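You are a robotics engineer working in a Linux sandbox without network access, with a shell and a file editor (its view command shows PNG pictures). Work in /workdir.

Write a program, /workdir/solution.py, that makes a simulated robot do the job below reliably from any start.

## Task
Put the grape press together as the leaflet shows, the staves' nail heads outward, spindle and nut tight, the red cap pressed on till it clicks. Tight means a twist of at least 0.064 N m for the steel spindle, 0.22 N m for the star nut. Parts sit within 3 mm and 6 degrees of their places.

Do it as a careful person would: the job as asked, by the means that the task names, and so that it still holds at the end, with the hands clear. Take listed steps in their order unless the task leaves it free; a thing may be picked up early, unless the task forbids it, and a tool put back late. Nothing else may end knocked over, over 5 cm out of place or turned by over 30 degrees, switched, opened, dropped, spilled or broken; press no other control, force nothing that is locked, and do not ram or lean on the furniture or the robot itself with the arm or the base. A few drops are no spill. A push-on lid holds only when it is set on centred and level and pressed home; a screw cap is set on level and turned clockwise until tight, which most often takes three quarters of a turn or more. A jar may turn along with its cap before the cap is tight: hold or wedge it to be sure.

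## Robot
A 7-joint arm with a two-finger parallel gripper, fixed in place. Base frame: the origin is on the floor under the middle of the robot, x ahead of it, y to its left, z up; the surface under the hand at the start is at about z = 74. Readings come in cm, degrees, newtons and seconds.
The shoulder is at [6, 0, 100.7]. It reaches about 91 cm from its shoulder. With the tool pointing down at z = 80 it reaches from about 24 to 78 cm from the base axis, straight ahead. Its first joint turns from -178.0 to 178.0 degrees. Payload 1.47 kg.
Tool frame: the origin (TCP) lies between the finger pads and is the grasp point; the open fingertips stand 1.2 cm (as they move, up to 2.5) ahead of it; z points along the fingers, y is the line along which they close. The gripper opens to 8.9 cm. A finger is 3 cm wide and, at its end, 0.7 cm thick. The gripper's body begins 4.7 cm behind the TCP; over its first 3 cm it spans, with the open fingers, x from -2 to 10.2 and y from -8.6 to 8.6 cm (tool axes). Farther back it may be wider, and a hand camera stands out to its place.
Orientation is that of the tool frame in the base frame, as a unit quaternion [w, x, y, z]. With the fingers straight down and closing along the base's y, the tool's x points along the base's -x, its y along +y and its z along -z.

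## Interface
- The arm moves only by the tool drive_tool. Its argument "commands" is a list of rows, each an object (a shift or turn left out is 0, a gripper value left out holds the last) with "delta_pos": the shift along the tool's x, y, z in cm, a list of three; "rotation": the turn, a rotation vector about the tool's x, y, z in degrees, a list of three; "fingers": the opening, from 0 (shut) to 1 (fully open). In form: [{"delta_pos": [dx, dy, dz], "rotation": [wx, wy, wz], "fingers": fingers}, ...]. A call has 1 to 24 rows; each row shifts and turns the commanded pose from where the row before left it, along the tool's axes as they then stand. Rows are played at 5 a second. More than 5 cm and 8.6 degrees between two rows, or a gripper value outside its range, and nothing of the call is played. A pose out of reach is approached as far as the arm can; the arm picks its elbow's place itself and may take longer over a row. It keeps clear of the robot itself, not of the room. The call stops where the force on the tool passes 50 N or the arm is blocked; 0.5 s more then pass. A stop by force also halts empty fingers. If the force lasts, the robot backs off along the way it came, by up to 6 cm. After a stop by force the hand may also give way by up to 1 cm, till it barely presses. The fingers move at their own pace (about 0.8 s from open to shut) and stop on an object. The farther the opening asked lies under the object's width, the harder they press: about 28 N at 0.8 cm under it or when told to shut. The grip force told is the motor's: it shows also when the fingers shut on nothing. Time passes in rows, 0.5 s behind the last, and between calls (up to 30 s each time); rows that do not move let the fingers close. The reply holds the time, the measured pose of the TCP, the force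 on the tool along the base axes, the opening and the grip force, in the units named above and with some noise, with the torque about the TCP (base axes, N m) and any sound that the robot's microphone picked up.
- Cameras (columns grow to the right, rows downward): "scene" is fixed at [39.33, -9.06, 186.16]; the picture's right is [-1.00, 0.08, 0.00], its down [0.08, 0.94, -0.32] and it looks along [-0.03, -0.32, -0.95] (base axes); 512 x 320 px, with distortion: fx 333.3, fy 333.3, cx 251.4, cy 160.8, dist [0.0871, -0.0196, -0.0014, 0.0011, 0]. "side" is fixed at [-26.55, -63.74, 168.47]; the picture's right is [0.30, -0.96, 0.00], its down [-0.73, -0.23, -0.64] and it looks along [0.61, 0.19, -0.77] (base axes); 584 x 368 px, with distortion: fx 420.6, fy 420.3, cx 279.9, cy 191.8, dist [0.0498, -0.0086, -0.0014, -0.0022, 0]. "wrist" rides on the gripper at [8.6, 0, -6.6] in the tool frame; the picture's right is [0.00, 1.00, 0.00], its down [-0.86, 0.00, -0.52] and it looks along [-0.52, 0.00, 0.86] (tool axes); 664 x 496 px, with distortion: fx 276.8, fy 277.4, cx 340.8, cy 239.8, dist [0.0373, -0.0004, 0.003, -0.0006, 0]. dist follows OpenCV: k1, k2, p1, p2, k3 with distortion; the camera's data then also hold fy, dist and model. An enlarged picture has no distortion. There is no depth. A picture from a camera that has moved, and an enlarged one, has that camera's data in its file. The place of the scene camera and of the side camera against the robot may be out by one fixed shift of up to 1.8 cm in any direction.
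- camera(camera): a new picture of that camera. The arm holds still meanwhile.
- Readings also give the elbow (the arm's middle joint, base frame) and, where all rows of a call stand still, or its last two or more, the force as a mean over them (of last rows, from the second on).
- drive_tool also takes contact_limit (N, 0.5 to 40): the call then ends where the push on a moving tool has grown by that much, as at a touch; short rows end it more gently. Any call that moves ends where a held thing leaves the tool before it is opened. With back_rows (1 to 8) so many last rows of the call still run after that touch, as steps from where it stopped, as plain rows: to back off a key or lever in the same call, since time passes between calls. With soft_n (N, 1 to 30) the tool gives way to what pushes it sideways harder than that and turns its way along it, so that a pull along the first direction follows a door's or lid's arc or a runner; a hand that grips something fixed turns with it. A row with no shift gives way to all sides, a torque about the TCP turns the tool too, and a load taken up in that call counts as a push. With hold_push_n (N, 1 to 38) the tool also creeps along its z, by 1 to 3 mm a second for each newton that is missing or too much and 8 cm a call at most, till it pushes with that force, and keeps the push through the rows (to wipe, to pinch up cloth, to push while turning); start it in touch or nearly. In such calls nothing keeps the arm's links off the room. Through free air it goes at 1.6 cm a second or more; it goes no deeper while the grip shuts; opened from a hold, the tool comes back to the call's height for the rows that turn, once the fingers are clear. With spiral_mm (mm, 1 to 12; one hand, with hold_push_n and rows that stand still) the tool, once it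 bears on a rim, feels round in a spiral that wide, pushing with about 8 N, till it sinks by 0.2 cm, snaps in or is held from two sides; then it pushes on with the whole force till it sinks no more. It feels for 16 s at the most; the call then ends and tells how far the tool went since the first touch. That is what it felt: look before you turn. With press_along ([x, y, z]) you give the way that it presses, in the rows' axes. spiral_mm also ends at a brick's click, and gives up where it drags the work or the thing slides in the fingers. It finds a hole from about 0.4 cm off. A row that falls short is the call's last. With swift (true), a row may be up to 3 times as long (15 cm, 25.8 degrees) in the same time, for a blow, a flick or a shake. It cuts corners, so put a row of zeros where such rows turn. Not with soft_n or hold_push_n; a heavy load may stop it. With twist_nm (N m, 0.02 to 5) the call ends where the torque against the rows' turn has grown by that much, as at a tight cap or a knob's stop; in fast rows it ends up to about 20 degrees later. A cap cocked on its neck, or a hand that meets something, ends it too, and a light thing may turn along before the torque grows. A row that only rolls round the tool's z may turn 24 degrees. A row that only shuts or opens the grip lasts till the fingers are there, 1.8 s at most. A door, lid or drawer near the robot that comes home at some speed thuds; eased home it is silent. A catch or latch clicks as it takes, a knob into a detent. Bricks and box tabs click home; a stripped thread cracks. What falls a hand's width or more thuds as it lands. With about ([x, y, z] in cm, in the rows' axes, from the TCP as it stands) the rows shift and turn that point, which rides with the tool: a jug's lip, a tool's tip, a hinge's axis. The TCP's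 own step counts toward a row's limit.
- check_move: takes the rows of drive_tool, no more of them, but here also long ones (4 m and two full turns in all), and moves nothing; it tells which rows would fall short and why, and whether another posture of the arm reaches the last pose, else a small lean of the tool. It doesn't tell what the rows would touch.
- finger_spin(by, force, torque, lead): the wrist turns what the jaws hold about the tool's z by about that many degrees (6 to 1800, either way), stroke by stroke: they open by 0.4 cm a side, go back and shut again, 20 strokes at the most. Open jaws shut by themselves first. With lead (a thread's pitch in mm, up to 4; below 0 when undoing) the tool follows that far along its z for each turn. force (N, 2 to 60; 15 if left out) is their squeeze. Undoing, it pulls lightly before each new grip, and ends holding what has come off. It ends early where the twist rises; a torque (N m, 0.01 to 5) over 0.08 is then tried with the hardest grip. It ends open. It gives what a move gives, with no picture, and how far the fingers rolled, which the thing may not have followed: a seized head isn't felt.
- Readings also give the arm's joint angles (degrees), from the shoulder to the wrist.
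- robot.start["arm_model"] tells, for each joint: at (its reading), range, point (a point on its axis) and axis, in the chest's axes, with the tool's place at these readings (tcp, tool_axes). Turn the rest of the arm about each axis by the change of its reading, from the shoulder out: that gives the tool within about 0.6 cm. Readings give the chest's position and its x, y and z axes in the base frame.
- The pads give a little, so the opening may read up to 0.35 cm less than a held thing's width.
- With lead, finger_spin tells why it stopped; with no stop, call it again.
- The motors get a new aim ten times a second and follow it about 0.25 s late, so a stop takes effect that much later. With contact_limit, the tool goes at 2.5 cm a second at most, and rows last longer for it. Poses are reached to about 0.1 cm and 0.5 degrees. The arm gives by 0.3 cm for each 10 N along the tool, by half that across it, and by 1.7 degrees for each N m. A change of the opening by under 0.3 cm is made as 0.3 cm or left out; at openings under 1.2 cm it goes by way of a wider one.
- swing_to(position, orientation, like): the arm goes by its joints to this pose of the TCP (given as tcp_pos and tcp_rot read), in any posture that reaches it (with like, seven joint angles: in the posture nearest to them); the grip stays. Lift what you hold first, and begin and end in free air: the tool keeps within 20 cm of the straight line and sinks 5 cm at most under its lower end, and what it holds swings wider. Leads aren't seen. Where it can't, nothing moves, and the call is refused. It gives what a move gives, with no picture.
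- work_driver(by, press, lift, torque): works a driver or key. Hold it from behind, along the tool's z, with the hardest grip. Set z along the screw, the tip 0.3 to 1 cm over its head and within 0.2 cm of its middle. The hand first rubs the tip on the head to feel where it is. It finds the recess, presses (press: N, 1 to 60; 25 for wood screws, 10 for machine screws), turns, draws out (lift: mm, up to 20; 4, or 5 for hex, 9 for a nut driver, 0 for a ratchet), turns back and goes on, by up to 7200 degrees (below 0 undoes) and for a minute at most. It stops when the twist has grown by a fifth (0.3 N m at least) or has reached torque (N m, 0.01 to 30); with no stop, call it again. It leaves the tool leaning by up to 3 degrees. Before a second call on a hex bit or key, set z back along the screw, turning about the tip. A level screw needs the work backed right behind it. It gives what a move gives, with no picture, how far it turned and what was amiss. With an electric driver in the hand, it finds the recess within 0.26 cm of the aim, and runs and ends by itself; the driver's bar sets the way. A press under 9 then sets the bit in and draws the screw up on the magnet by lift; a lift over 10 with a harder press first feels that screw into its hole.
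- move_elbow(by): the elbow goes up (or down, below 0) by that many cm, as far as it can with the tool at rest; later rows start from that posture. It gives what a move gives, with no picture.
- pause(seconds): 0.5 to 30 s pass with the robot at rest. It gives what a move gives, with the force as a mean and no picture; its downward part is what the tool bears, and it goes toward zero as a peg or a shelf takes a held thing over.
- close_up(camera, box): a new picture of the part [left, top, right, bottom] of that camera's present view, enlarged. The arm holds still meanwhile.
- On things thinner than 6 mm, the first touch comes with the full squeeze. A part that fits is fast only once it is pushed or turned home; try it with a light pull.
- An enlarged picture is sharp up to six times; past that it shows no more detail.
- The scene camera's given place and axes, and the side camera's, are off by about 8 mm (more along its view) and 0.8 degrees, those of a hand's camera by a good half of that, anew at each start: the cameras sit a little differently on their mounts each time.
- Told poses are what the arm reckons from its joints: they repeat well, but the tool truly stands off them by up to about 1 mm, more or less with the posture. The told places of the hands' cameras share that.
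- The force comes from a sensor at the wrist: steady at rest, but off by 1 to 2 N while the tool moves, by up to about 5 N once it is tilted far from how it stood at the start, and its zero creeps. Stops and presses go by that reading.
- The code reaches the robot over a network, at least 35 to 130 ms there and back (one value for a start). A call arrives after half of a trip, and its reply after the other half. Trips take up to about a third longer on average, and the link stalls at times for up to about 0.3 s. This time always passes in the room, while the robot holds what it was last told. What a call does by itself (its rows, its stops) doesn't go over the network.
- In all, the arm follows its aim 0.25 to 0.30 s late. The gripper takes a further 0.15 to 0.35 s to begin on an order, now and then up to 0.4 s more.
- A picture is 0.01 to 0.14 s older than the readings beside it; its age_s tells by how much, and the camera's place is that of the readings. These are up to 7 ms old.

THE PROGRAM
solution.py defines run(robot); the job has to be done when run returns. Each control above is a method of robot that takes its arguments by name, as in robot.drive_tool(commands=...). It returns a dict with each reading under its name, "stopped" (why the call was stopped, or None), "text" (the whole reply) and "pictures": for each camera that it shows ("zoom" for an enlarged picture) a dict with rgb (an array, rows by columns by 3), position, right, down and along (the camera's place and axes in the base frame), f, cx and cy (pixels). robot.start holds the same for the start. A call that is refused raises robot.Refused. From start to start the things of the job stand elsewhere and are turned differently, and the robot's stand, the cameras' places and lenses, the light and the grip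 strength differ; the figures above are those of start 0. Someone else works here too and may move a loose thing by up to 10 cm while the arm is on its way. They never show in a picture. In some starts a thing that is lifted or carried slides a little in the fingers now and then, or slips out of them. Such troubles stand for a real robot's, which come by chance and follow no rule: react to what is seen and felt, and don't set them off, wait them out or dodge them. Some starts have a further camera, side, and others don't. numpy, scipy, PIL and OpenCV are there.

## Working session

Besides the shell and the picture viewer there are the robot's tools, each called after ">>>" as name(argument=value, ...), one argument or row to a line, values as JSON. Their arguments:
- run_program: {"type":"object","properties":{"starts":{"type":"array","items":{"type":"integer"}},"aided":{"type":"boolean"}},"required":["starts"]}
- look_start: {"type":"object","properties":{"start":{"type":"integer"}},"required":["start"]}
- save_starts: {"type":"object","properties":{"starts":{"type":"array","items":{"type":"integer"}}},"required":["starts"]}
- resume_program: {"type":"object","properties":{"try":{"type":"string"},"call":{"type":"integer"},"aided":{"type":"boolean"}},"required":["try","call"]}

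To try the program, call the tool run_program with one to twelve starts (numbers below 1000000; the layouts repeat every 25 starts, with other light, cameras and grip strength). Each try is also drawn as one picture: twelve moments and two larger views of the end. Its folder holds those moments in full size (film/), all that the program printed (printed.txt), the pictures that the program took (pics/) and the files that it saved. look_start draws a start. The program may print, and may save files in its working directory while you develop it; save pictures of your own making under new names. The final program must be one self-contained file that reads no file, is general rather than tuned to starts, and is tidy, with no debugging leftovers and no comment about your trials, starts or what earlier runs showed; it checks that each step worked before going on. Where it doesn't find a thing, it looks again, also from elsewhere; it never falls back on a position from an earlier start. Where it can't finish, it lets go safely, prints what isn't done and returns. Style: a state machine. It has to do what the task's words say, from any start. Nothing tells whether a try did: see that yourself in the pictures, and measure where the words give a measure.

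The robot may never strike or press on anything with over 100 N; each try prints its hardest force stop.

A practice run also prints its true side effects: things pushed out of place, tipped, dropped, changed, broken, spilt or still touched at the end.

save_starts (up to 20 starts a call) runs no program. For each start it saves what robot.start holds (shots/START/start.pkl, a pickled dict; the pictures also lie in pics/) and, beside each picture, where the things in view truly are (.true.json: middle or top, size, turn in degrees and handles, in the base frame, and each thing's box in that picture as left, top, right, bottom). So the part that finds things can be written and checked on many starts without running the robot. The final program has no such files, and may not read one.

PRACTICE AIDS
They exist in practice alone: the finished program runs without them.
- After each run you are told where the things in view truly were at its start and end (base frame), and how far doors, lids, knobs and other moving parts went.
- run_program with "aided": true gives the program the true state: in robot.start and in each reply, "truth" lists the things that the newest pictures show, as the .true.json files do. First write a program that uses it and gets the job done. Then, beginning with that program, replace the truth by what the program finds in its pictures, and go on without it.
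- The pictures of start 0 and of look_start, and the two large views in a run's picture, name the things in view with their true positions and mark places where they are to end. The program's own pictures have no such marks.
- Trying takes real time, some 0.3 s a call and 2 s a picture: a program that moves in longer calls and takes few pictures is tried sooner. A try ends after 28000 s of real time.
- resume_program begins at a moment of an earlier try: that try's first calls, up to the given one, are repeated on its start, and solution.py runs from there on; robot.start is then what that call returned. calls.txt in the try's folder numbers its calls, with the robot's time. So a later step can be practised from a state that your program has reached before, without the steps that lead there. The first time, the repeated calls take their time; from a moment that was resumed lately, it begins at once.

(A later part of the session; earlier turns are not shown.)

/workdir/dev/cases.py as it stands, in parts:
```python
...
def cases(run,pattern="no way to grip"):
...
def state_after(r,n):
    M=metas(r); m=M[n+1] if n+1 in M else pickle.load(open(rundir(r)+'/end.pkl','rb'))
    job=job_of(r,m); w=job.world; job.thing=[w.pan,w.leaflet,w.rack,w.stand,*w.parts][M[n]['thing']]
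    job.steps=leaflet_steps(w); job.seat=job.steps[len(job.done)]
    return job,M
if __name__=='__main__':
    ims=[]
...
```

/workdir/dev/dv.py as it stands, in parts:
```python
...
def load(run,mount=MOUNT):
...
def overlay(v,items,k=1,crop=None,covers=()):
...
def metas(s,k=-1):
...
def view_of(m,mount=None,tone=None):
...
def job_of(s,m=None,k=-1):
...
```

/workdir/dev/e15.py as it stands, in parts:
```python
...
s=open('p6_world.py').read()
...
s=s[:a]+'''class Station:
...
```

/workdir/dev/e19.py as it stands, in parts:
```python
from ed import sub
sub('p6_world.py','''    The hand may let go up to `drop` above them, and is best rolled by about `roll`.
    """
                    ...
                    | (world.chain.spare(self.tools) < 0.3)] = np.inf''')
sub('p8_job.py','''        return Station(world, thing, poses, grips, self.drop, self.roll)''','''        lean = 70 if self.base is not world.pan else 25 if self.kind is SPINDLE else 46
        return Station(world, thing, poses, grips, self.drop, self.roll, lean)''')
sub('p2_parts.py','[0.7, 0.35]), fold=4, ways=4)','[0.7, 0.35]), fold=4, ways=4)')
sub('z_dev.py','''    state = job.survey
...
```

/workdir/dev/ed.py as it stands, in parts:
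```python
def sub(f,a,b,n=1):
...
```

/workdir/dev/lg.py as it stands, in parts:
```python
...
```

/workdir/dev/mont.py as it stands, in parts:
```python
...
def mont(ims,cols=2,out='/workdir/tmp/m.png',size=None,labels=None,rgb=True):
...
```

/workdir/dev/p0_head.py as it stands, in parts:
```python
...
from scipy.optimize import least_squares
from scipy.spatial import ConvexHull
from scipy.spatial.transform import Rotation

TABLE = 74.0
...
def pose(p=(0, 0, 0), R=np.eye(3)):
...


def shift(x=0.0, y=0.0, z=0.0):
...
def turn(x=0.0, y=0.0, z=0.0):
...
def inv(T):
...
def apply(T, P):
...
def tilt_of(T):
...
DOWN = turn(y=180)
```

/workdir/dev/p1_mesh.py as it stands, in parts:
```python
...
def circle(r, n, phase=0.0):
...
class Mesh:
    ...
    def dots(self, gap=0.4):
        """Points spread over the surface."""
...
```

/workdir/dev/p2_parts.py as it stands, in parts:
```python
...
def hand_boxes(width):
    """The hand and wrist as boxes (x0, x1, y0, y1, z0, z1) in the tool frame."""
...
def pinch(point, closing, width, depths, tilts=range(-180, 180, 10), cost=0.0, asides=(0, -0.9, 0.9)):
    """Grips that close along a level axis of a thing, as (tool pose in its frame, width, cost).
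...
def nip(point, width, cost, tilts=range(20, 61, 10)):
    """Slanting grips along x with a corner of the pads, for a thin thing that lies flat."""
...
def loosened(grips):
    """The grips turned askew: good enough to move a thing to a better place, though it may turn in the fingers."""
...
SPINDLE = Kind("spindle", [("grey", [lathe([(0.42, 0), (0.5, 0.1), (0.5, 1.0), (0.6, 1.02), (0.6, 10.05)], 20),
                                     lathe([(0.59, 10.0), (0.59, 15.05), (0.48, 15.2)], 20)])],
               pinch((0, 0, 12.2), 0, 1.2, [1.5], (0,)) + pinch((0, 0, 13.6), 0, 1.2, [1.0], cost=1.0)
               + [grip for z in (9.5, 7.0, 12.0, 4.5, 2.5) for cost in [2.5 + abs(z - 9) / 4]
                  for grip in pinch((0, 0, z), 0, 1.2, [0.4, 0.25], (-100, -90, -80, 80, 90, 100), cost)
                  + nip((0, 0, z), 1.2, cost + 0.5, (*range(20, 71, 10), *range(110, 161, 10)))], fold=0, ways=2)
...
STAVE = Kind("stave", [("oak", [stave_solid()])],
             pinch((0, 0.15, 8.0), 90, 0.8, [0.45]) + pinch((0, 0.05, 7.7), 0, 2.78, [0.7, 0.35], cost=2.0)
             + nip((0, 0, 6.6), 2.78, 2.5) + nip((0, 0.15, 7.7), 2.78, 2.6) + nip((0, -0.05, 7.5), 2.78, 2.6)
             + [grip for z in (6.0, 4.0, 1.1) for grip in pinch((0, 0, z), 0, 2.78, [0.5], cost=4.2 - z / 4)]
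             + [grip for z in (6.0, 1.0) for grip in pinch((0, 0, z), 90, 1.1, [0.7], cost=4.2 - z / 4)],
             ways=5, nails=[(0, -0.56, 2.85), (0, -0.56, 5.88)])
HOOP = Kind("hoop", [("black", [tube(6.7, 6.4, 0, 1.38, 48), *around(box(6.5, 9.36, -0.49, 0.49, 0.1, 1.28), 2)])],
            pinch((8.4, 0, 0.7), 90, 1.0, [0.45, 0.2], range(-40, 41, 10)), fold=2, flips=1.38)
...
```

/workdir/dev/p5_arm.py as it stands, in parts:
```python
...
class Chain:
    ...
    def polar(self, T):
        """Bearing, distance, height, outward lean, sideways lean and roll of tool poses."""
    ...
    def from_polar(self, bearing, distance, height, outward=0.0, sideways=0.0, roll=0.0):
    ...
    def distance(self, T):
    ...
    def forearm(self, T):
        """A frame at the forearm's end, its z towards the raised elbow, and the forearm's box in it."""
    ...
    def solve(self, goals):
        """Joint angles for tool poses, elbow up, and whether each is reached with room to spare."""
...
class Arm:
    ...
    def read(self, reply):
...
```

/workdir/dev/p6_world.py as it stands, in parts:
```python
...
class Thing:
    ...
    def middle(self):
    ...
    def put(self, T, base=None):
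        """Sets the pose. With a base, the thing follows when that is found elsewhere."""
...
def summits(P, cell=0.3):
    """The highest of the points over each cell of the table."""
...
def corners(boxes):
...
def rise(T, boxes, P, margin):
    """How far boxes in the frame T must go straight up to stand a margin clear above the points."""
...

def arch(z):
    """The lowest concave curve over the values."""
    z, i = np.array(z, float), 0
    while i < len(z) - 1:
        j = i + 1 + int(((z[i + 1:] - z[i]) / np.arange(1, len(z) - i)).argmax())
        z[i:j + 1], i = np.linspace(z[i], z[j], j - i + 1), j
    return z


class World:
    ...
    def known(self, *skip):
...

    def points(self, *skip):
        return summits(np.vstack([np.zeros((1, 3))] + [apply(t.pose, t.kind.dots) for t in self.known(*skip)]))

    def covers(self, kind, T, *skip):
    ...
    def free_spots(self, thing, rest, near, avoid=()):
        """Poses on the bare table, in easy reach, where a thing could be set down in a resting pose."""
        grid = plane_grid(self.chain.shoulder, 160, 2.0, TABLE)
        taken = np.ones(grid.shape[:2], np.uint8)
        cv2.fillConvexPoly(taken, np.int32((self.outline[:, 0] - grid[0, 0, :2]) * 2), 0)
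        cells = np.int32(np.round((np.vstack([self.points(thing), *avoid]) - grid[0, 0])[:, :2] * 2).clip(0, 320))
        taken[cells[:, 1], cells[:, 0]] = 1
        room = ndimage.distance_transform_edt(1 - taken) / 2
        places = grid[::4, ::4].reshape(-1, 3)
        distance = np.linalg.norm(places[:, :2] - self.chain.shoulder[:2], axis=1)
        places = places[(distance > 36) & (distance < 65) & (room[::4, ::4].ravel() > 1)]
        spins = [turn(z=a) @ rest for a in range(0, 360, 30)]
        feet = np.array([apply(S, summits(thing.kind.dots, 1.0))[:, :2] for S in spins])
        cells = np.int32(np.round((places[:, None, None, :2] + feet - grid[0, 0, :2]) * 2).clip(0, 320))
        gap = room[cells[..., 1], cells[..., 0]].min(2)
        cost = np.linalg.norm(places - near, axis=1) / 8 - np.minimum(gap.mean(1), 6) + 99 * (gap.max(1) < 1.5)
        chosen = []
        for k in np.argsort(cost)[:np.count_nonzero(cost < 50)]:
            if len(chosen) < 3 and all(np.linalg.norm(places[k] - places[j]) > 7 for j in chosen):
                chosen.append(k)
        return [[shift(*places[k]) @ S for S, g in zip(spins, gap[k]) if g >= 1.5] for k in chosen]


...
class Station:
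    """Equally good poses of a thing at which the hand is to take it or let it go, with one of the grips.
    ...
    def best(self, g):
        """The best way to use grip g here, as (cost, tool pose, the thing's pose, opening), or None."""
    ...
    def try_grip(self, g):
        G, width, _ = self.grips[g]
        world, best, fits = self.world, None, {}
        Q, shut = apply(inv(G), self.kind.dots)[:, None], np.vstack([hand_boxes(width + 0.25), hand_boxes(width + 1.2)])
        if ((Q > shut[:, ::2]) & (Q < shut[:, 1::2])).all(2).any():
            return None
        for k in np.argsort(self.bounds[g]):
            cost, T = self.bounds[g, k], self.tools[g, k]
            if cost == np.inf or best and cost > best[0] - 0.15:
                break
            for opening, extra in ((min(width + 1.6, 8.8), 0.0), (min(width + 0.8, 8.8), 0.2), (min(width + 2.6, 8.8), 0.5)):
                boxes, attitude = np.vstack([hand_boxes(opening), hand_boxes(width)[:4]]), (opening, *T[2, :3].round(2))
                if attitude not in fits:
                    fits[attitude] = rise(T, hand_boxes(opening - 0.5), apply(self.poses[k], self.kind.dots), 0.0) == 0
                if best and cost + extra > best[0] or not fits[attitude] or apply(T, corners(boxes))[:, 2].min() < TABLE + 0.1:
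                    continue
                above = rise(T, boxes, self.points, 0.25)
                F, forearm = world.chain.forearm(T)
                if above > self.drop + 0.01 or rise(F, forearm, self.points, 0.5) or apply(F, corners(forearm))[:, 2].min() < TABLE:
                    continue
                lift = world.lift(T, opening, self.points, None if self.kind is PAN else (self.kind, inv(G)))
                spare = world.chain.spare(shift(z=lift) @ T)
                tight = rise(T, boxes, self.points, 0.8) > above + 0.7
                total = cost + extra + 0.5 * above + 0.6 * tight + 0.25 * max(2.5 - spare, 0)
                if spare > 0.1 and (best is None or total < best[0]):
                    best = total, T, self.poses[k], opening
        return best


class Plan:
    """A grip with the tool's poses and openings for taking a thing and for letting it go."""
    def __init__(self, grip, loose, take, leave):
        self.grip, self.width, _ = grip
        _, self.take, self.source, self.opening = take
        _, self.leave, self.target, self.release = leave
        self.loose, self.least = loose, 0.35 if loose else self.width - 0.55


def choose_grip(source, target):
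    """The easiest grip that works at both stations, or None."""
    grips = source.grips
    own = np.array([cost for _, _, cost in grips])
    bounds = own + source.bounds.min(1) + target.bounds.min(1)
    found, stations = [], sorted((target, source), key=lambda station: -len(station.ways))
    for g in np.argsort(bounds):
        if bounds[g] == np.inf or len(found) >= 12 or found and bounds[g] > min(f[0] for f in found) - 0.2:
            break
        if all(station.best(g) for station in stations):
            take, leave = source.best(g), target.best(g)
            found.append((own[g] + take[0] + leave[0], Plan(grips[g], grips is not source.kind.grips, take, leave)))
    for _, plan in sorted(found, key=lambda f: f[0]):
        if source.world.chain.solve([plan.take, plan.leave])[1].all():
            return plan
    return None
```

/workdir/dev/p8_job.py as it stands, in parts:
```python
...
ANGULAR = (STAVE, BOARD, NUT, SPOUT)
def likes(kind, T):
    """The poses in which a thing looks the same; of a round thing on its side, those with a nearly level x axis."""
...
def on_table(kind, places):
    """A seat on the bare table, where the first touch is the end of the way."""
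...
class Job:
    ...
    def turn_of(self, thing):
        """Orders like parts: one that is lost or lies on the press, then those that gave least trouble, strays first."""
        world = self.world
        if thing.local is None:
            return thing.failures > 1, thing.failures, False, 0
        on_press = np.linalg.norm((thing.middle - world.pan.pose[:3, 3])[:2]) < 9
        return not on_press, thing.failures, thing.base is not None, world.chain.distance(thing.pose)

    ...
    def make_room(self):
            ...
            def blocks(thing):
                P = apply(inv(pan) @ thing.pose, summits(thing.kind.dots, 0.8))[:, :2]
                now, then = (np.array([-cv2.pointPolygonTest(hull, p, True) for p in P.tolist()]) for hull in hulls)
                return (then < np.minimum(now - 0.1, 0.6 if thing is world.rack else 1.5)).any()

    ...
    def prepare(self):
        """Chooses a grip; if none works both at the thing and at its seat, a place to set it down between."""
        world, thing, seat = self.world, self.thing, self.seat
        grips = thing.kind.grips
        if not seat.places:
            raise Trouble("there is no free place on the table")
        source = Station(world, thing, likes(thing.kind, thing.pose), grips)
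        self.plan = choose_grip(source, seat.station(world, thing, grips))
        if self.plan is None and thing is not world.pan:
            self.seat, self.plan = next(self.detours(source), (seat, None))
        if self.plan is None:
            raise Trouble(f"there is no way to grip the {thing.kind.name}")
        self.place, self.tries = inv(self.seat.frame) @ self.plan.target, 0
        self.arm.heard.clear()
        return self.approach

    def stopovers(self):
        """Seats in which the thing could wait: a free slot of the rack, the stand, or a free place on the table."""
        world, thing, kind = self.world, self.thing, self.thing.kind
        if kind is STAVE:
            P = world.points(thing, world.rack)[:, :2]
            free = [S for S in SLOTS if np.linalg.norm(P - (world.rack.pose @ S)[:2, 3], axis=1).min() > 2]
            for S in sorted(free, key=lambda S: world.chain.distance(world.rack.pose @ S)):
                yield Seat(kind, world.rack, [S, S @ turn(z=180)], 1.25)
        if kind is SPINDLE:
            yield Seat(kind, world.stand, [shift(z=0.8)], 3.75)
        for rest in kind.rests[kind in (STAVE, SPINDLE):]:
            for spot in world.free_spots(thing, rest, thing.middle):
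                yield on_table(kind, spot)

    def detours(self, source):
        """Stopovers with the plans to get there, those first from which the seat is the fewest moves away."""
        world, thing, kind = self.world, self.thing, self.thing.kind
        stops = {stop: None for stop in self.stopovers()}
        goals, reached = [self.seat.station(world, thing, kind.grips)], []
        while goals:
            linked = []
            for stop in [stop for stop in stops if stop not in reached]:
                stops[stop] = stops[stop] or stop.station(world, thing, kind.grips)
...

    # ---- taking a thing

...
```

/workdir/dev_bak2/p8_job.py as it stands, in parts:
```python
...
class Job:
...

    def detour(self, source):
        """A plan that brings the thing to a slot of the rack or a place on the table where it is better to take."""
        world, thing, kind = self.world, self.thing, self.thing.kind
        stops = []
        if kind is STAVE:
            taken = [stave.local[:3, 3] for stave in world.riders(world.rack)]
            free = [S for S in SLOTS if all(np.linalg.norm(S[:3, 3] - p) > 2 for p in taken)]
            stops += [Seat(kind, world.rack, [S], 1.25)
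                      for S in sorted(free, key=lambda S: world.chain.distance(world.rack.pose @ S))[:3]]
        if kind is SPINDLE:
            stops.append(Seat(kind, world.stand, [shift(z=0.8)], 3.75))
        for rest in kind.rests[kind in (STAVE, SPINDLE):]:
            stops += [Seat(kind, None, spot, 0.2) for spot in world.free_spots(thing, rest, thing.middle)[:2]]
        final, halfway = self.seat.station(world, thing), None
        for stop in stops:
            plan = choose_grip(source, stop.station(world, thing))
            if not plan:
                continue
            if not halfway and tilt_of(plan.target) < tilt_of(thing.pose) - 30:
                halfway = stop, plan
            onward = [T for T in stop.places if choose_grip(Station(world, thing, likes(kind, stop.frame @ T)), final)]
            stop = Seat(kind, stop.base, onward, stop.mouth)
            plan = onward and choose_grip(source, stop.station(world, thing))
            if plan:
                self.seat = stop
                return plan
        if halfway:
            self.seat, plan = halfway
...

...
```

```bash
cd /workdir/dev && grep -n -A14 "def dots" p1_mesh.py; grep -n -A4 "^def circle" p1_mesh.py; python lg.py 029_start83 140-260 | cut -c1-330 | head -12; echo; python lg.py 029_start81 135-330 | cut -c1-420 | head -24
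```

```text
101:    def dots(self, gap=0.4):
102-        """Points spread over the surface."""
103-        P = [self.V]
104-        for a, b, c in self.V[self.F]:
105-            a, b, c = min((a, b, c), (b, c, a), (c, a, b), key=lambda t: -np.linalg.norm(t[1] - t[2]))
106-            u, v = np.meshgrid(*(np.linspace(0, 1, int(np.linalg.norm(e) / gap) + 2) for e in (b - a, c - a)))
107-            P.append(a + u[u + v <= 1, None] * (b - a) + v[u + v <= 1, None] * (c - a))
108-        P = np.vstack(P)
109-        P = P[np.argsort(-P[:, 2], kind="stable")]
110-        return P[np.unique(np.round(P / (0.75 * gap)), axis=0, return_index=True)[1]]
111-
112-
24:def circle(r, n, phase=0.0):
25-    a = np.radians(phase) + np.arange(n) * 2 * np.pi / n
26-    return r * np.c_[np.cos(a), np.sin(a)]
27-
28-
 | GRASP
164[0] CARRY w 1.2 F [.6 0 -1.9]; #16; spindle r.25 s.58 [-.06 0 0] [0 .1 -.1] | LOWER; stop TOUCH [65.14 -2.59 81.2] F [.5 .0 -1.8] M [.04 .05 -.01] w 1.2
172[0] FEEL [0 0 4.5] F [.5 0 -1.8]
174[0] CARRY w 1.2 F [.7 -.1 -1.6]; #17; spindle r.25 s.55 [-.01 0 -.03] [0 1.6 0] | LOWER; stop TOUCH [65.11 -2.63 81.14] F [.7 .4 -.8] M [-.02 .11 .0] w 1.2
178[0] FEEL [.01 .01 4.42] F [.7 .4 -.8]
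179[0] CARRY w 1.2 F [.9 -.2 -1.4]; #18; spindle r.25 s.53 [0 0 -.01] [0 .6 0]; spindle r.70 s.63 [-.08 0 .04] [0 .8 .1]; spindle r.70 s.59 [-.01 -.02 -.16] [0 .6 -.4]; spindle r.70 s.57 [-.15 0 .34] [0 -8.2 0]; spindle r.70 s.49 [-.06 0 -.05] [0 3.4 .1]; spindle r.70 s.58 [-.09 .01 -.16] [0 2 .2]; spindle r.70 s.31 [0 -.01 -.02
184[0] FEEL [-.01 .05 4.47] F [.4 -.1 -1.4]
186[0] CARRY w 1.2 F [.2 0 -1.8]; #19; spindle r.25 s.55 [.02 0 -.09] [0 2 0] | LOWER; stop TOUCH [64.98 -2.74 81.13] F [.5 .3 -1.5] M [.0 .06 .0] w 1.2
190[0] FEEL [-.07 -.05 4.44] F [.5 .3 -1.5]
191[0] CARRY w 1.2 F [.6 .2 -1.6]; #20; spindle r.25 s.52 [-.01 0 -.05] [0 1.3 .1]; spindle r.70 s.64 [-.15 0 .06] [0 1.5 .2]; spindle r.70 s.61 [-.12 -.02 -.01] [0 .4 -.3]; spindle r.70 s.55 [-.11 0 .15] [.1 -3.4 .3]; spindle r.70 s.58 [.03 0 -.2] [0 6.6 .1]; spindle r.70 s.50 [-.16 .01 -.06] [0 -.3 .2]; spindle r.70 s.33 [.01 
197[0] FEEL [.01 -.05 4.45] F [.7 .3 -1.8]
198[0] CARRY w 1.2 F [.4 .3 -1.4]; #21; spindle r.25 s.62 [-.02 0 -.02] [0 .2 0] | LOWER; stop TOUCH [65.03 -2.71 81.31] F [.9 -.2 -1.4] M [.05 .11 .01] w 1.2


135[0] APPROACH spindle w1.2 o2.8 take [-43 59 77 -6 40 -98.] leave [-41 50 87 0 -50 -91.] -> stand; #15; spindle r.25 s.77 [.04 -.14 0] [-.4 .3 .1] | GRASP
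163[0] CARRY w 1.12 F [-.7 -.2 -1.3]; #16; spindle r.25 s.62 [.03 0 .01] [0 -.2 0]; stand+ r.25 s.85 [-.07 -.04 0] [0 0 0] | LOWER; stop TOUCH [44.02 -32.82 91.12] F [.0 -.2 -.1] M [-.01 -.03 .01] w 1.12
171[0] FEEL [-.01 -.12 3.86] F [0 -.2 -.1]
172[0] CARRY w 1.12 F [-.2 0 -1.4]; #17; spindle r.25 s.65 [.03 0 -.01] [0 0 0]; stand+ r.25 s.86 [.04 .01 0] [0 0 0] | LOWER; stop TOUCH [44.07 -32.78 91.11] F [.2 -.4 .1] M [-.01 -.05 .01] w 1.12
177[0] FEEL [.02 -.07 3.83] F [.2 -.4 .1]
178[0] CARRY w 1.12 F [-.1 -.6 -1.4]; #18; spindle r.25 s.65 [.01 0 -.01] [0 -.1 -.1]; stand+ r.25 s.84 [-.03 0 0] [0 0 0] | LOWER [-.11 .09]; stop TOUCH [43.98 -32.74 91.09] F [-.2 -.7 -.5] M [-.01 -.01 .0] w 1.12
184[0] FEEL [-.03 -.02 3.81] F [-.2 -.7 -.5]
184[0] CARRY w 1.12 F [-.2 -.1 -1.6]; #19; spindle r.25 s.62 [-.01 0 0] [0 -.4 0]; stand+ r.25 s.88 [.02 .02 0] [0 0 0] | LOWER [.11 -.09]; stop TOUCH [44.16 -32.86 91.11] F [-.3 -.4 .1] M [.01 -.06 .03] w 1.12
190[0] FEEL [.15 -.14 3.82] F [-.3 -.4 .1]
191[0] CARRY w 1.12 F [.4 -.4 -1.8]; #20; spindle r.25 s.67 [-.01 -.01 0] [.1 -.4 -.1]; stand+ r.25 s.82 [-.02 -.03 0] [0 0 0] | LOWER [-.09 -.11]; stop TOUCH [43.9 -32.95 91.14] F [.2 -.4 .0] M [.03 -.08 -.01] w 1.12
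196[0] FEEL [-.07 -.18 3.84] F [.2 -.4 0]
197[0] CARRY w 1.12 F [-.1 -.6 -1.3]; #21; spindle r.25 s.67 [-.05 0 .03] [0 -.6 0]; stand+ r.25 s.86 [.02 .02 0] [0 0 0] | LOWER [.09 .11]; stop TOUCH [44.15 -32.69 91.17] F [-.1 -.4 .1] M [.01 -.03 .0] w 1.12
202[0] FEEL [.15 .04 3.86] F [-.1 -.4 .1]
203[0] CARRY w 1.12 F [0 -.3 -1.5]; #22; spindle r.25 s.72 [-.1 -.01 .09] [.1 -1.4 -.1]; stand+ r.25 s.83 [-.03 -.02 0] [0 0 0] | LOWER [-.26 .08]; stop TOUCH [43.79 -32.72 91.21] F [-.1 -.4 .3] M [.05 -.07 .0] w 1.12
208[0] FEEL [-.19 .02 3.86] F [-.1 -.4 .3]
209[0] CARRY w 1.12 F [-.1 -.4 -1.3]; #23; spindle r.25 s.73 [-.01 -.01 .01] [.1 .2 -.1]; stand+ r.25 s.87 [.02 .02 0] [0 0 0] | LOWER [.13 -.24]; stop TOUCH [44.14 -32.98 91.22] F [-.2 -.2 -.1] M [-.04 -.04 .03] w 1.12
214[0] FEEL [.13 -.28 3.87] F [-.2 -.2 -.1]; TROUBLE the spindle does not go in
214[0] RECOVER
216[0] CARRY w 1.12 F [-.3 -.4 -1.6]; #24; spindle r.25 s.47 [.09 .01 -.04] [-.1 .8 0] | LOWER; stop TOUCH [49.05 -39.81 77.07] F [-.8 -.7 .2] M [.05 -.08 -.04] w 1.12 | RELEASE [-.03 .05 .05] F [-.8 -.7 .2]
226[0] CHECK
228[0] EXAMINE; #25; #26; #27; out spindle 1.10 [51.9 -36 74.6] [-.36 .93 0] .94 [51.4 -36.9 75.3] [.86 .5 -.05]
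240[0] APPROACH spindle w1.2 o2.8 take [-43 59 77 -6 40 -99.] leave [-41 50 87 1 -50 -91.] -> stand; #28; spindle r.25 s.71 [-.03 .01 0] [-.3 .2 -1.] | GRASP
267[0] CARRY w 1.12 F [-1 0 -.9]; #29; spindle r.25 s.52 [-.04 -.03 0] [.3 -.1 -.2]; stand+ r.25 s.83 [0 -.02 0] [0 0 0] | LOWER | RELEASE [0 -.05 -.24] F [-.4 -.4 -1.9]
```

```bash
cd /workdir/dev && python lg.py 029_start83 100-165 | cut -c1-300 | head -5; python lg.py 029_start83 213-420 | grep -v "CARRY\|FEEL" | cut -c1-260; cat > t36.py <<'E'
from dv import *
M=metas('029_start83'); ims=[]
for n in (13,15,16,17):
    m=M[n]; job=job_of('029_start83',m); v=view_of(m); w=job.world
    items=[(t.kind.mesh,t.pose) for t in w.known(w.leaflet)]+([(job.arm.load[0].mesh,v.tool@job.arm.load[1])] if job.arm.load else [])
    ims.append(overlay(v,items))
mont(ims,2,size=(560,418))
E
python t36.py
```

```text
 | INJECT; INJECT spindle [4.1 1.7 9.5]; stop None thud [66.5 -15.24 97.49] F [.2 .5 -.6] M [-.06 .01 -.01] w 2.64; TROUBLE injected | TRACE_DROP
110[0] FIND; #10; #11; spindle r.70 s.57 [.12 .08 0] [0 0 1.]; spindle r.70 s.57 [.29 0 0] [0 0 1.3]; spindle r.70 s.31 [.18 .14 0] [0 0 0]
122[0] EXAMINE; #12; #13; #14; out spindle 1.28 [57.3 -15 75.8] [-.08 -.98 -.18] 1.14 [57.1 -14.6 74.6] [-.99 .16 0]
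136[0] APPROACH spindle w1.2 o2.8 take [-17 52 78 -6 -11 -25.] leave [-19 63 77 0 0 110] -> table90; #15; spindle r.25 s.72 [.01 .01 0] [0 .1 0] | GRASP
164[0] CARRY w 1.2 F [.6 0 -1.9]; #16; spindle r.25 s.58 [-.06 0 0] [0 .1 -.1]

213[0] RECOVER
226[0] CHECK
228[0] EXAMINE; #25; #26; #27; out spindle 1.24 [57.3 -15.2 75.8] [-.58 .8 -.17] 1.08 [56.3 -15.3 76.] [.05 .98 -.17]
241[0] APPROACH spindle w1.2 o2.8 take [-17 52 78 -3 -17 -26.] leave [-19 63 77 0 0 110] -> table90; #28; spindle r.25 s.72 [0 .02 0] [0 -.3 .3] | GRASP
318[0] RECOVER
331[0] CHECK
332[0] EXAMINE; #38; #39; #40; out spindle 1.25 [57.4 -15.1 75.8] [-.85 -.5 -.16] 1.05 [56.4 -15.3 76.] [-.32 .93 -.16]
347[0] APPROACH spindle w1.2 o2.8 take [-17 51 79 41 9 148.] leave [-24 60 85 40 -4 6.] -> stand; #41; spindle r.25 s.80 [.05 -.02 .01] [0 .1 -.1] | GRASP
```

View /workdir/tmp/m.png

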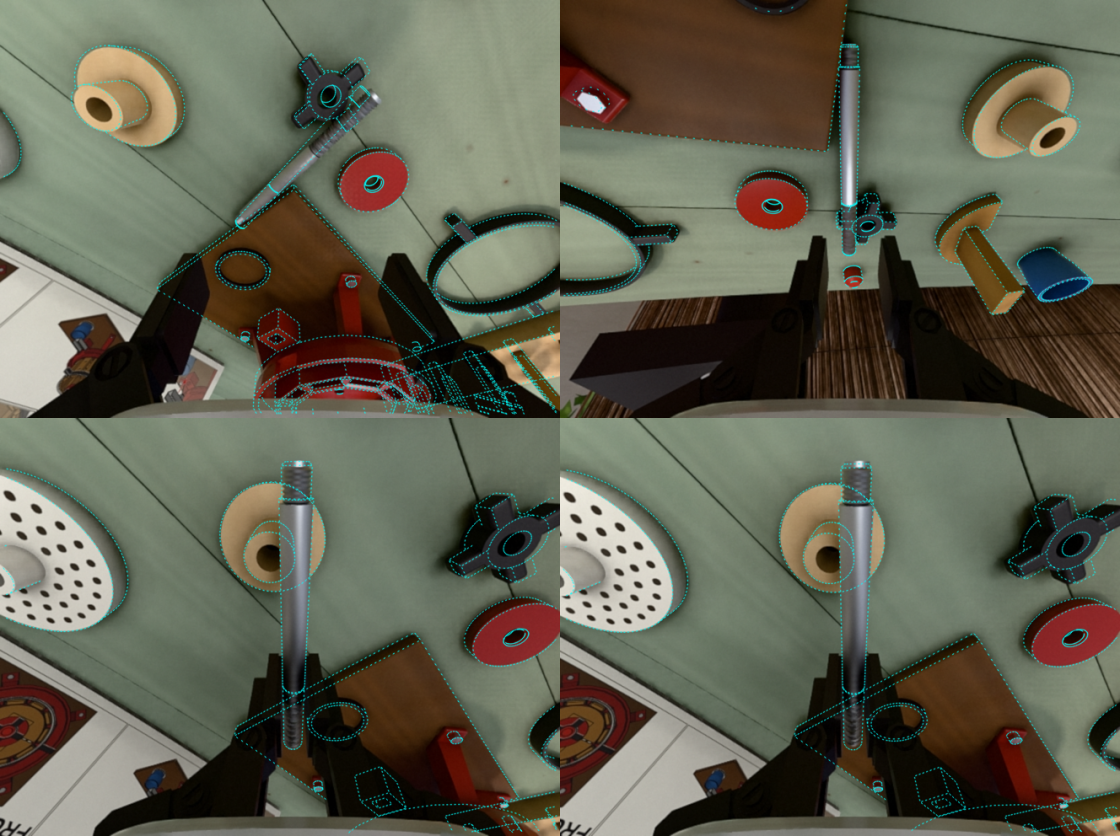

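```bash
cd /workdir/dev && rm -rf ../dev_bak3 && cp -r /workdir/dev ../dev_bak3 && python - <<'E'
from ed import sub
sub('p0_head.py','from scipy.spatial import ConvexHull\n','from scipy.spatial import ConvexHull, KDTree\n')
sub('p6_world.py','''        spins = [turn(z=a) @ rest for a in range(0, 360, 30)]
        feet = np.array([apply(S, summits(thing.kind.dots, 1.0))[:, :2] for S in spins])
''','''        spins, foot = [turn(z=a) for a in range(0, 360, 30)], summits(apply(rest, thing.kind.dots), 0.8)
        feet = np.array([apply(S, foot)[:, :2] for S in spins])
''')
sub('p6_world.py','[[shift(*places[k]) @ S for S, g','[[shift(*places[k]) @ S @ rest for S, g')
sub('p8_job.py','P = apply(inv(pan) @ thing.pose, summits(thing.kind.dots, 0.8))[:, :2]','P = summits(apply(inv(pan) @ thing.pose, thing.kind.dots), 0.8)[:, :2]')
sub('p6_world.py','''    def points(self, *skip):
        return summits(np.vstack([np.zeros((1, 3))] + [apply(t.pose, t.kind.dots) for t in self.known(*skip)]))
''','''    def dots(self, *skip):
        return np.vstack([np.zeros((1, 3))] + [apply(thing.pose, thing.kind.dots) for thing in self.known(*skip)])

    def points(self, *skip):
        return summits(self.dots(*skip))
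''')
sub('p6_world.py','''def arch(z):''','''def holds_any(T, boxes, P, margin=0.0):
    """Whether any of the points lie in, or within a margin of, boxes in the frame T."""
    Q = apply(inv(T), P)[:, None]
    return ((Q > boxes[:, ::2] - margin) & (Q < boxes[:, 1::2] + margin)).all(2).any()


def arch(z):''')
sub('p6_world.py','''        Q, shut = apply(inv(G), self.kind.dots)[:, None], np.vstack([hand_boxes(width + 0.25), hand_boxes(width + 1.2)])
        if ((Q > shut[:, ::2]) & (Q < shut[:, 1::2])).all(2).any():
''','''        if holds_any(G, np.vstack([hand_boxes(width + 0.25), hand_boxes(width + 1.2)]), self.kind.dots):
''')
sub('p6_world.py','''        self.grip, self.width, _ = grip
        _, self.take,''','''        self.cost = grip[2] + take[0] + leave[0]
        self.grip, self.width, _ = grip
        _, self.take,''')
sub('p6_world.py','''    own = np.array([cost for _, _, cost in grips])
    bounds = own + source.bounds.min(1) + target.bounds.min(1)
''','''    bounds = np.array([cost for _, _, cost in grips]) + source.bounds.min(1) + target.bounds.min(1)
''')
sub('p6_world.py','''min(f[0] for f in found) - 0.2:''','''min(plan.cost for plan in found) - 0.2:''')
sub('p6_world.py','''            take, leave = source.best(g), target.best(g)
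            found.append((own[g] + take[0] + leave[0], Plan(grips[g], grips is not source.kind.grips, take, leave)))
    for _, plan in sorted(found, key=lambda f: f[0]):
        if source.world.chain.solve([plan.take, plan.leave])[1].all():
            return plan
    return None
''','''            found.append(Plan(grips[g], grips is not source.kind.grips, source.best(g), target.best(g)))
    for plan in sorted(found, key=lambda plan: plan.cost):
        if source.world.chain.solve([plan.take, plan.leave])[1].all():
            return plan
    return None


def presses(world, thing):
    """Ways to set the shut fingertips on a thing's top, as grips of no width."""
    tops = summits(apply(thing.pose, thing.kind.dots))
    around_each = KDTree(tops).query_ball_point(tops, 0.7, return_length=True)
    tops = summits(tops[around_each >= 0.7 * np.percentile(around_each, 90)], 1.2)
    bearing, found = world.chain.polar(shift(*thing.middle) @ DOWN)[0], []
    for outward, sideways, roll in product((0, 20, -20, 40, -40, 58), (0, 20, -20, 40, -40, 54, -54), range(-135, 136, 45)):
        T = world.chain.from_polar(bearing, 50, 0, outward, sideways, roll)
        C = apply(T, corners(hand_boxes(0)[:2]))
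        lowest = C[C[:, 2] < C[:, 2].min() + 0.05].mean(0)
        found += [(inv(thing.pose) @ shift(*p - lowest) @ T, 0.0, np.linalg.norm((p - thing.middle)[:2]) / 2) for p in tops]
    return found


def choose_drag(world, thing):
    """How the shut fingertips can draw a thing into the open, as (tool pose on it, shift), or None."""
    own, near, hand = apply(thing.pose, thing.kind.dots), world.dots(thing), hand_boxes(0)
    near = near[(np.linalg.norm((near - thing.middle)[:, :2], axis=1) < 35) & (near[:, 2] > own[:, 2].min() + 0.3)]
    solid, shadow, tops, ways = KDTree(near), KDTree(near[:, :2]), summits(near), []
    for way in np.c_[np.vstack([circle(3, 16), circle(6, 16)]), np.zeros(32)]:
        touching = [np.count_nonzero(solid.query(own + u * way)[0] < 0.3) for u in np.linspace(0, 1, 13)]
        if max(touching) <= touching[0] + 3 and world.on_table(thing.middle + way) > 5:
            room = np.minimum(shadow.query((own + way)[:, :2])[0], 2.5).mean()
            ways.append((abs(world.chain.distance(shift(*thing.middle + way)) - 52) / 15 - room, way))
    grips = presses(world, thing)
    for _, way in sorted(ways, key=lambda f: f[0])[:8]:
        station = Station(world, thing, [thing.pose, shift(*way) @ thing.pose], grips)
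        costs = station.bounds.max(1) + [cost for _, _, cost in grips]
        for g in np.argsort(costs)[:np.count_nonzero(costs < np.inf)]:
            T = station.tools[g, 0]
            path = [shift(*u * way) @ T for u in (0, 1, 0.5)]
            if any(holds_any(U, hand, near, 0.3) for U in path) or rise(T, hand, own, 0.0) > 0.4:
                continue
            backs = [shift(z=0.8) @ U @ shift(z=-5) for U in path[:2]]
            if not any(rise(U, hand, tops, 0.3) or rise(*world.chain.forearm(U), tops, 4.0) for U in backs):
                return T, way
    return None
''')
sub('p2_parts.py','''             + [grip for z in (6.0, 4.0, 1.1) for grip in pinch((0, 0, z), 0, 2.78, [0.5], cost=4.2 - z / 4)]
''','''             + [grip for z in (6.0, 4.0, 1.1) for grip in pinch((0, 0, z), 0, 2.78, [0.5], cost=4.2 - z / 4)]
             + [grip for z in (5.8, 4.4, 3.0, 1.5) for cost in [1.5 + abs(z - 4.4) / 3]
                for grip in pinch((0, 0, z), 0, 2.78, [0.33], (-90, 90), cost) + nip((0, 0, z), 2.78, cost + 1, (*range(30, 81, 10), 105, 120))]
''')
sub('p8_job.py','''        for rest in kind.rests[kind in (STAVE, SPINDLE):]:''','''        for rest in kind.rests[kind is SPINDLE:]:''')
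sub('p8_job.py','''        on_press = np.linalg.norm((thing.middle - world.pan.pose[:3, 3])[:2]) < 9
''','''        on_press = np.linalg.norm((thing.middle - world.pan.pose[:3, 3])[:2]) < 9 and thing.middle[2] > TABLE + 6
''')
a=open('p8_job.py').read(); i=a.index('    def detours(self'); j=a.index('    # ---- taking a thing')
a=a[:i]+'''    def detour(self, source):
        """The easiest stopover, with the plan to get there, of those from which the seat is the fewest moves away."""
        world, thing, kind = self.world, self.thing, self.thing.kind
        stops = {stop: stop.station(world, thing, kind.grips) for stop in self.stopovers()}
        goals, reached = [(0.0, self.seat.station(world, thing, kind.grips))], set()
        while goals:
            linked, options = [], []
            for stop in [stop for stop in stops if stop not in reached]:
                links = [(cost + link.cost, link) for cost, goal in goals[:4] for link in [choose_grip(stops[stop], goal)] if link]
                if links:
                    cost, link = min(links, key=lambda f: f[0])
                    linked.append((cost, Station(world, thing, likes(kind, link.source), kind.grips)))
                    reached.add(stop)
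                    options += [(cost + plan.cost, stop, plan) for plan in [choose_grip(source, linked[-1][1])] if plan]
                    options += [(cost + plan.cost + 20, stop, plan) for plan in [choose_grip(source, stops[stop])] if plan]
            if options:
                return min(options, key=lambda option: option[0])[1:]
            goals = sorted(linked, key=lambda f: f[0])
        if kind in ANGULAR and thing.failures % 2 == 0:
            loose = Station(world, thing, [thing.pose], loosened(kind.grips))
            for stop in [stop for stop in stops if stop.base is None]:
                plan = choose_grip(loose, stop.station(world, thing, loose.grips))
                if plan:
                    return stop, plan
        return self.seat, None

'''+a[j:]
open('p8_job.py','w').write(a)
sub('p8_job.py','self.seat, self.plan = next(self.detours(source), (seat, None))','self.seat, self.plan = self.detour(source)')
E
sed -i 's/job.seat=job.steps\[len(job.done)\]/job.seat=next(s for s in job.steps if s.kind is job.thing.kind and not any(t is not job.thing and t.local is not None and t.kind is s.kind and s.holds(t) for t in w.parts))/' cases.py
cat > t37.py <<'E'
from dv import *
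from cases import *
import time
rng=np.random.default_rng(0)
def chain_of(job,empty=False):
    th=job.thing; w=job.world; kind=th.kind; c=w.chain; seat=job.seat; out=[]
    if empty:
        for o in w.parts:
            if o is not th and o.kind is kind and o.base is not w.pan: o.put(None)
    for _ in range(6):
        t=time.time(); job.seat=seat
        try: job.prepare(); p=job.plan; assert p
        except (Trouble,AssertionError) as e:
            d=choose_drag(w,th)
            if d is None: out.append('NOWAY[%.0fs]'%(time.time()-t)); break
            out.append('DRAG%s %.0f[%.0fs]'%(c.polar(d[0])[3:].round(),np.linalg.norm(d[1]),time.time()-t)); th.put(shift(*d[1])@th.pose); continue
        a,b=c.polar(p.take).round().astype(int),c.polar(p.leave).round().astype(int); s=job.seat
        out.append(f"{'~'*p.loose}w{p.width:.1f}({a[3]},{a[4]},{a[5]}|{b[3]},{b[4]},{b[5]})>{s.base.kind.name if s.base else int(tilt_of(p.target))}[{time.time()-t:.0f}s]")
        if s is seat: break
        th.put(p.target if s.base else shift(*rng.normal(0,.15,2))@shift(*p.target[:3,3])@turn(z=rng.normal(0,1.5))@shift(*-p.target[:3,3])@p.target,s.base)
    return ' '.join(out)
if __name__=='__main__':
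  C=cases('029')
  for k in map(int,sys.argv[1:]):
    job,M=state_after(*C[k]); print(k,chain_of(job),flush=True)
E
(timeout 570 python t37.py 0 1 2 3 4 5 6 > /tmp/a.txt 2>&1 &) ; timeout 570 python t37.py 7 8 9 10 11 12 13 > /tmp/b.txt 2>&1; sleep 3; cat /tmp/a.txt /tmp/b.txt
```

```text
7 DRAG[40.  1. -1.] 3[14s] DRAG[ 0. -0. 90.] 3[12s] DRAG[40.  0. -0.] 3[12s] DRAG[ 0. -0. 90.] 3[13s] DRAG[40.  0. -0.] 3[11s] DRAG[ 0. -0. 90.] 3[24s]
8 w2.8(4,40,-84|-11,49,77)>0[11s] w0.8(0,0,-12|0,0,-55)>pan[0s]
9 DRAG[ 0. -0.  1.] 6[38s] w2.8(0,0,-55|0,0,-6)>89[13s] w2.8(60,7,-7|-4,30,82)>0[4s] w0.8(0,0,-5|0,0,-84)>pan[0s]
10 w2.8(-16,-25,-57|60,7,-6)>0[3s] w0.8(-5,40,83|4,40,96)>pan[1s]
11 DRAG[0. 0. 0.] 6[11s] w2.8(20,-22,-132|60,7,-6)>0[3s] w0.8(2,-40,87|4,40,-84)>pan[1s]
12 w2.8(-5,-9,143|0,0,-111)>89[8s] w2.8(17,-47,70|5,40,98)>0[2s] w0.8(0,0,10|0,0,-44)>pan[0s]
13 w2.8(4,7,-55|20,-3,9)>89[12s] w2.8(59,-9,8|4,30,97)>0[3s] w0.8(0,0,10|0,0,36)>pan[0s]
```

```bash
cd /workdir; ls; ls dev; wc -l dev/p*.py; cat /tmp/a.txt | tail -50; cat dev/build.sh; cat build.sh
```

```text
__pycache__
dev
dev_bak1
dev_bak2
dev_bak3
pics
runs
shots
solution.py
start0
tmp
build.sh
cases.py
dv.py
e1.py
e10.py
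e11.py
e12.py
e13.py
e14.py
e15.py
e16.py
e17.py
e18.py
e19.py
e2.py
e3.py
e4.py
e5.py
e6.py
e7.py
e8.py
e9.py
ed.py
ev.py
lg.py
lib0.py
lib1.py
look.sh
m1.py
m2.py
m3.py
m4.py
m5.py
m6.py
m7.py
m8.py
m9.py
mont.py
p0_head.py
p1_mesh.py
p2_parts.py
p3_view.py
p4_search.py
p5_arm.py
p6_world.py
p7_eyes.py
p8_job.py
st.py
t1.py
t10.py
t11.py
t12.py
t13.py
t14.py
t15.py
t16.py
t17.py
t18.py
t19.py
t2.py
t20.py
t21.py
t22.py
t23.py
t24.py
t25.py
t26.py
t27.py
t28.py
t29.py
t3.py
t30.py
t31.py
t32.py
t33.py
t34.py
t35.py
t36.py
t37.py
t4.py
t5.py
t6.py
t7.py
t8.py
t9.py
z_dev.py
    73 dev/p0_head.py
   112 dev/p1_mesh.py
   204 dev/p2_parts.py
   152 dev/p3_view.py
   300 dev/p4_search.py
   197 dev/p5_arm.py
   317 dev/p6_world.py
   149 dev/p7_eyes.py
   681 dev/p8_job.py
  2185 total
0 DRAG[ 20.  -1. -88.] 3[151s] DRAG[ 0. -0. 90.] 6[10s] DRAG[  0.  -0. -91.] 6[10s] DRAG[20.  0. -0.] 3[13s] DRAG[20. -0.  0.] 3[24s] DRAG[20. -0.  0.] 3[13s]
#!/bin/bash
cd /workdir/dev
if [ "$1" = final ]; then cat p[0-9]_*.py > ../solution.py; else cat p[0-9]_*.py > ../solution.py; sed "s/__STOP__/${1:-None}/; s/__SCRIPT__/${2:-None}/" z_dev.py >> ../solution.py; fi
python -m py_compile ../solution.py && wc -l ../solution.pycat: build.sh: No such file or directory
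```

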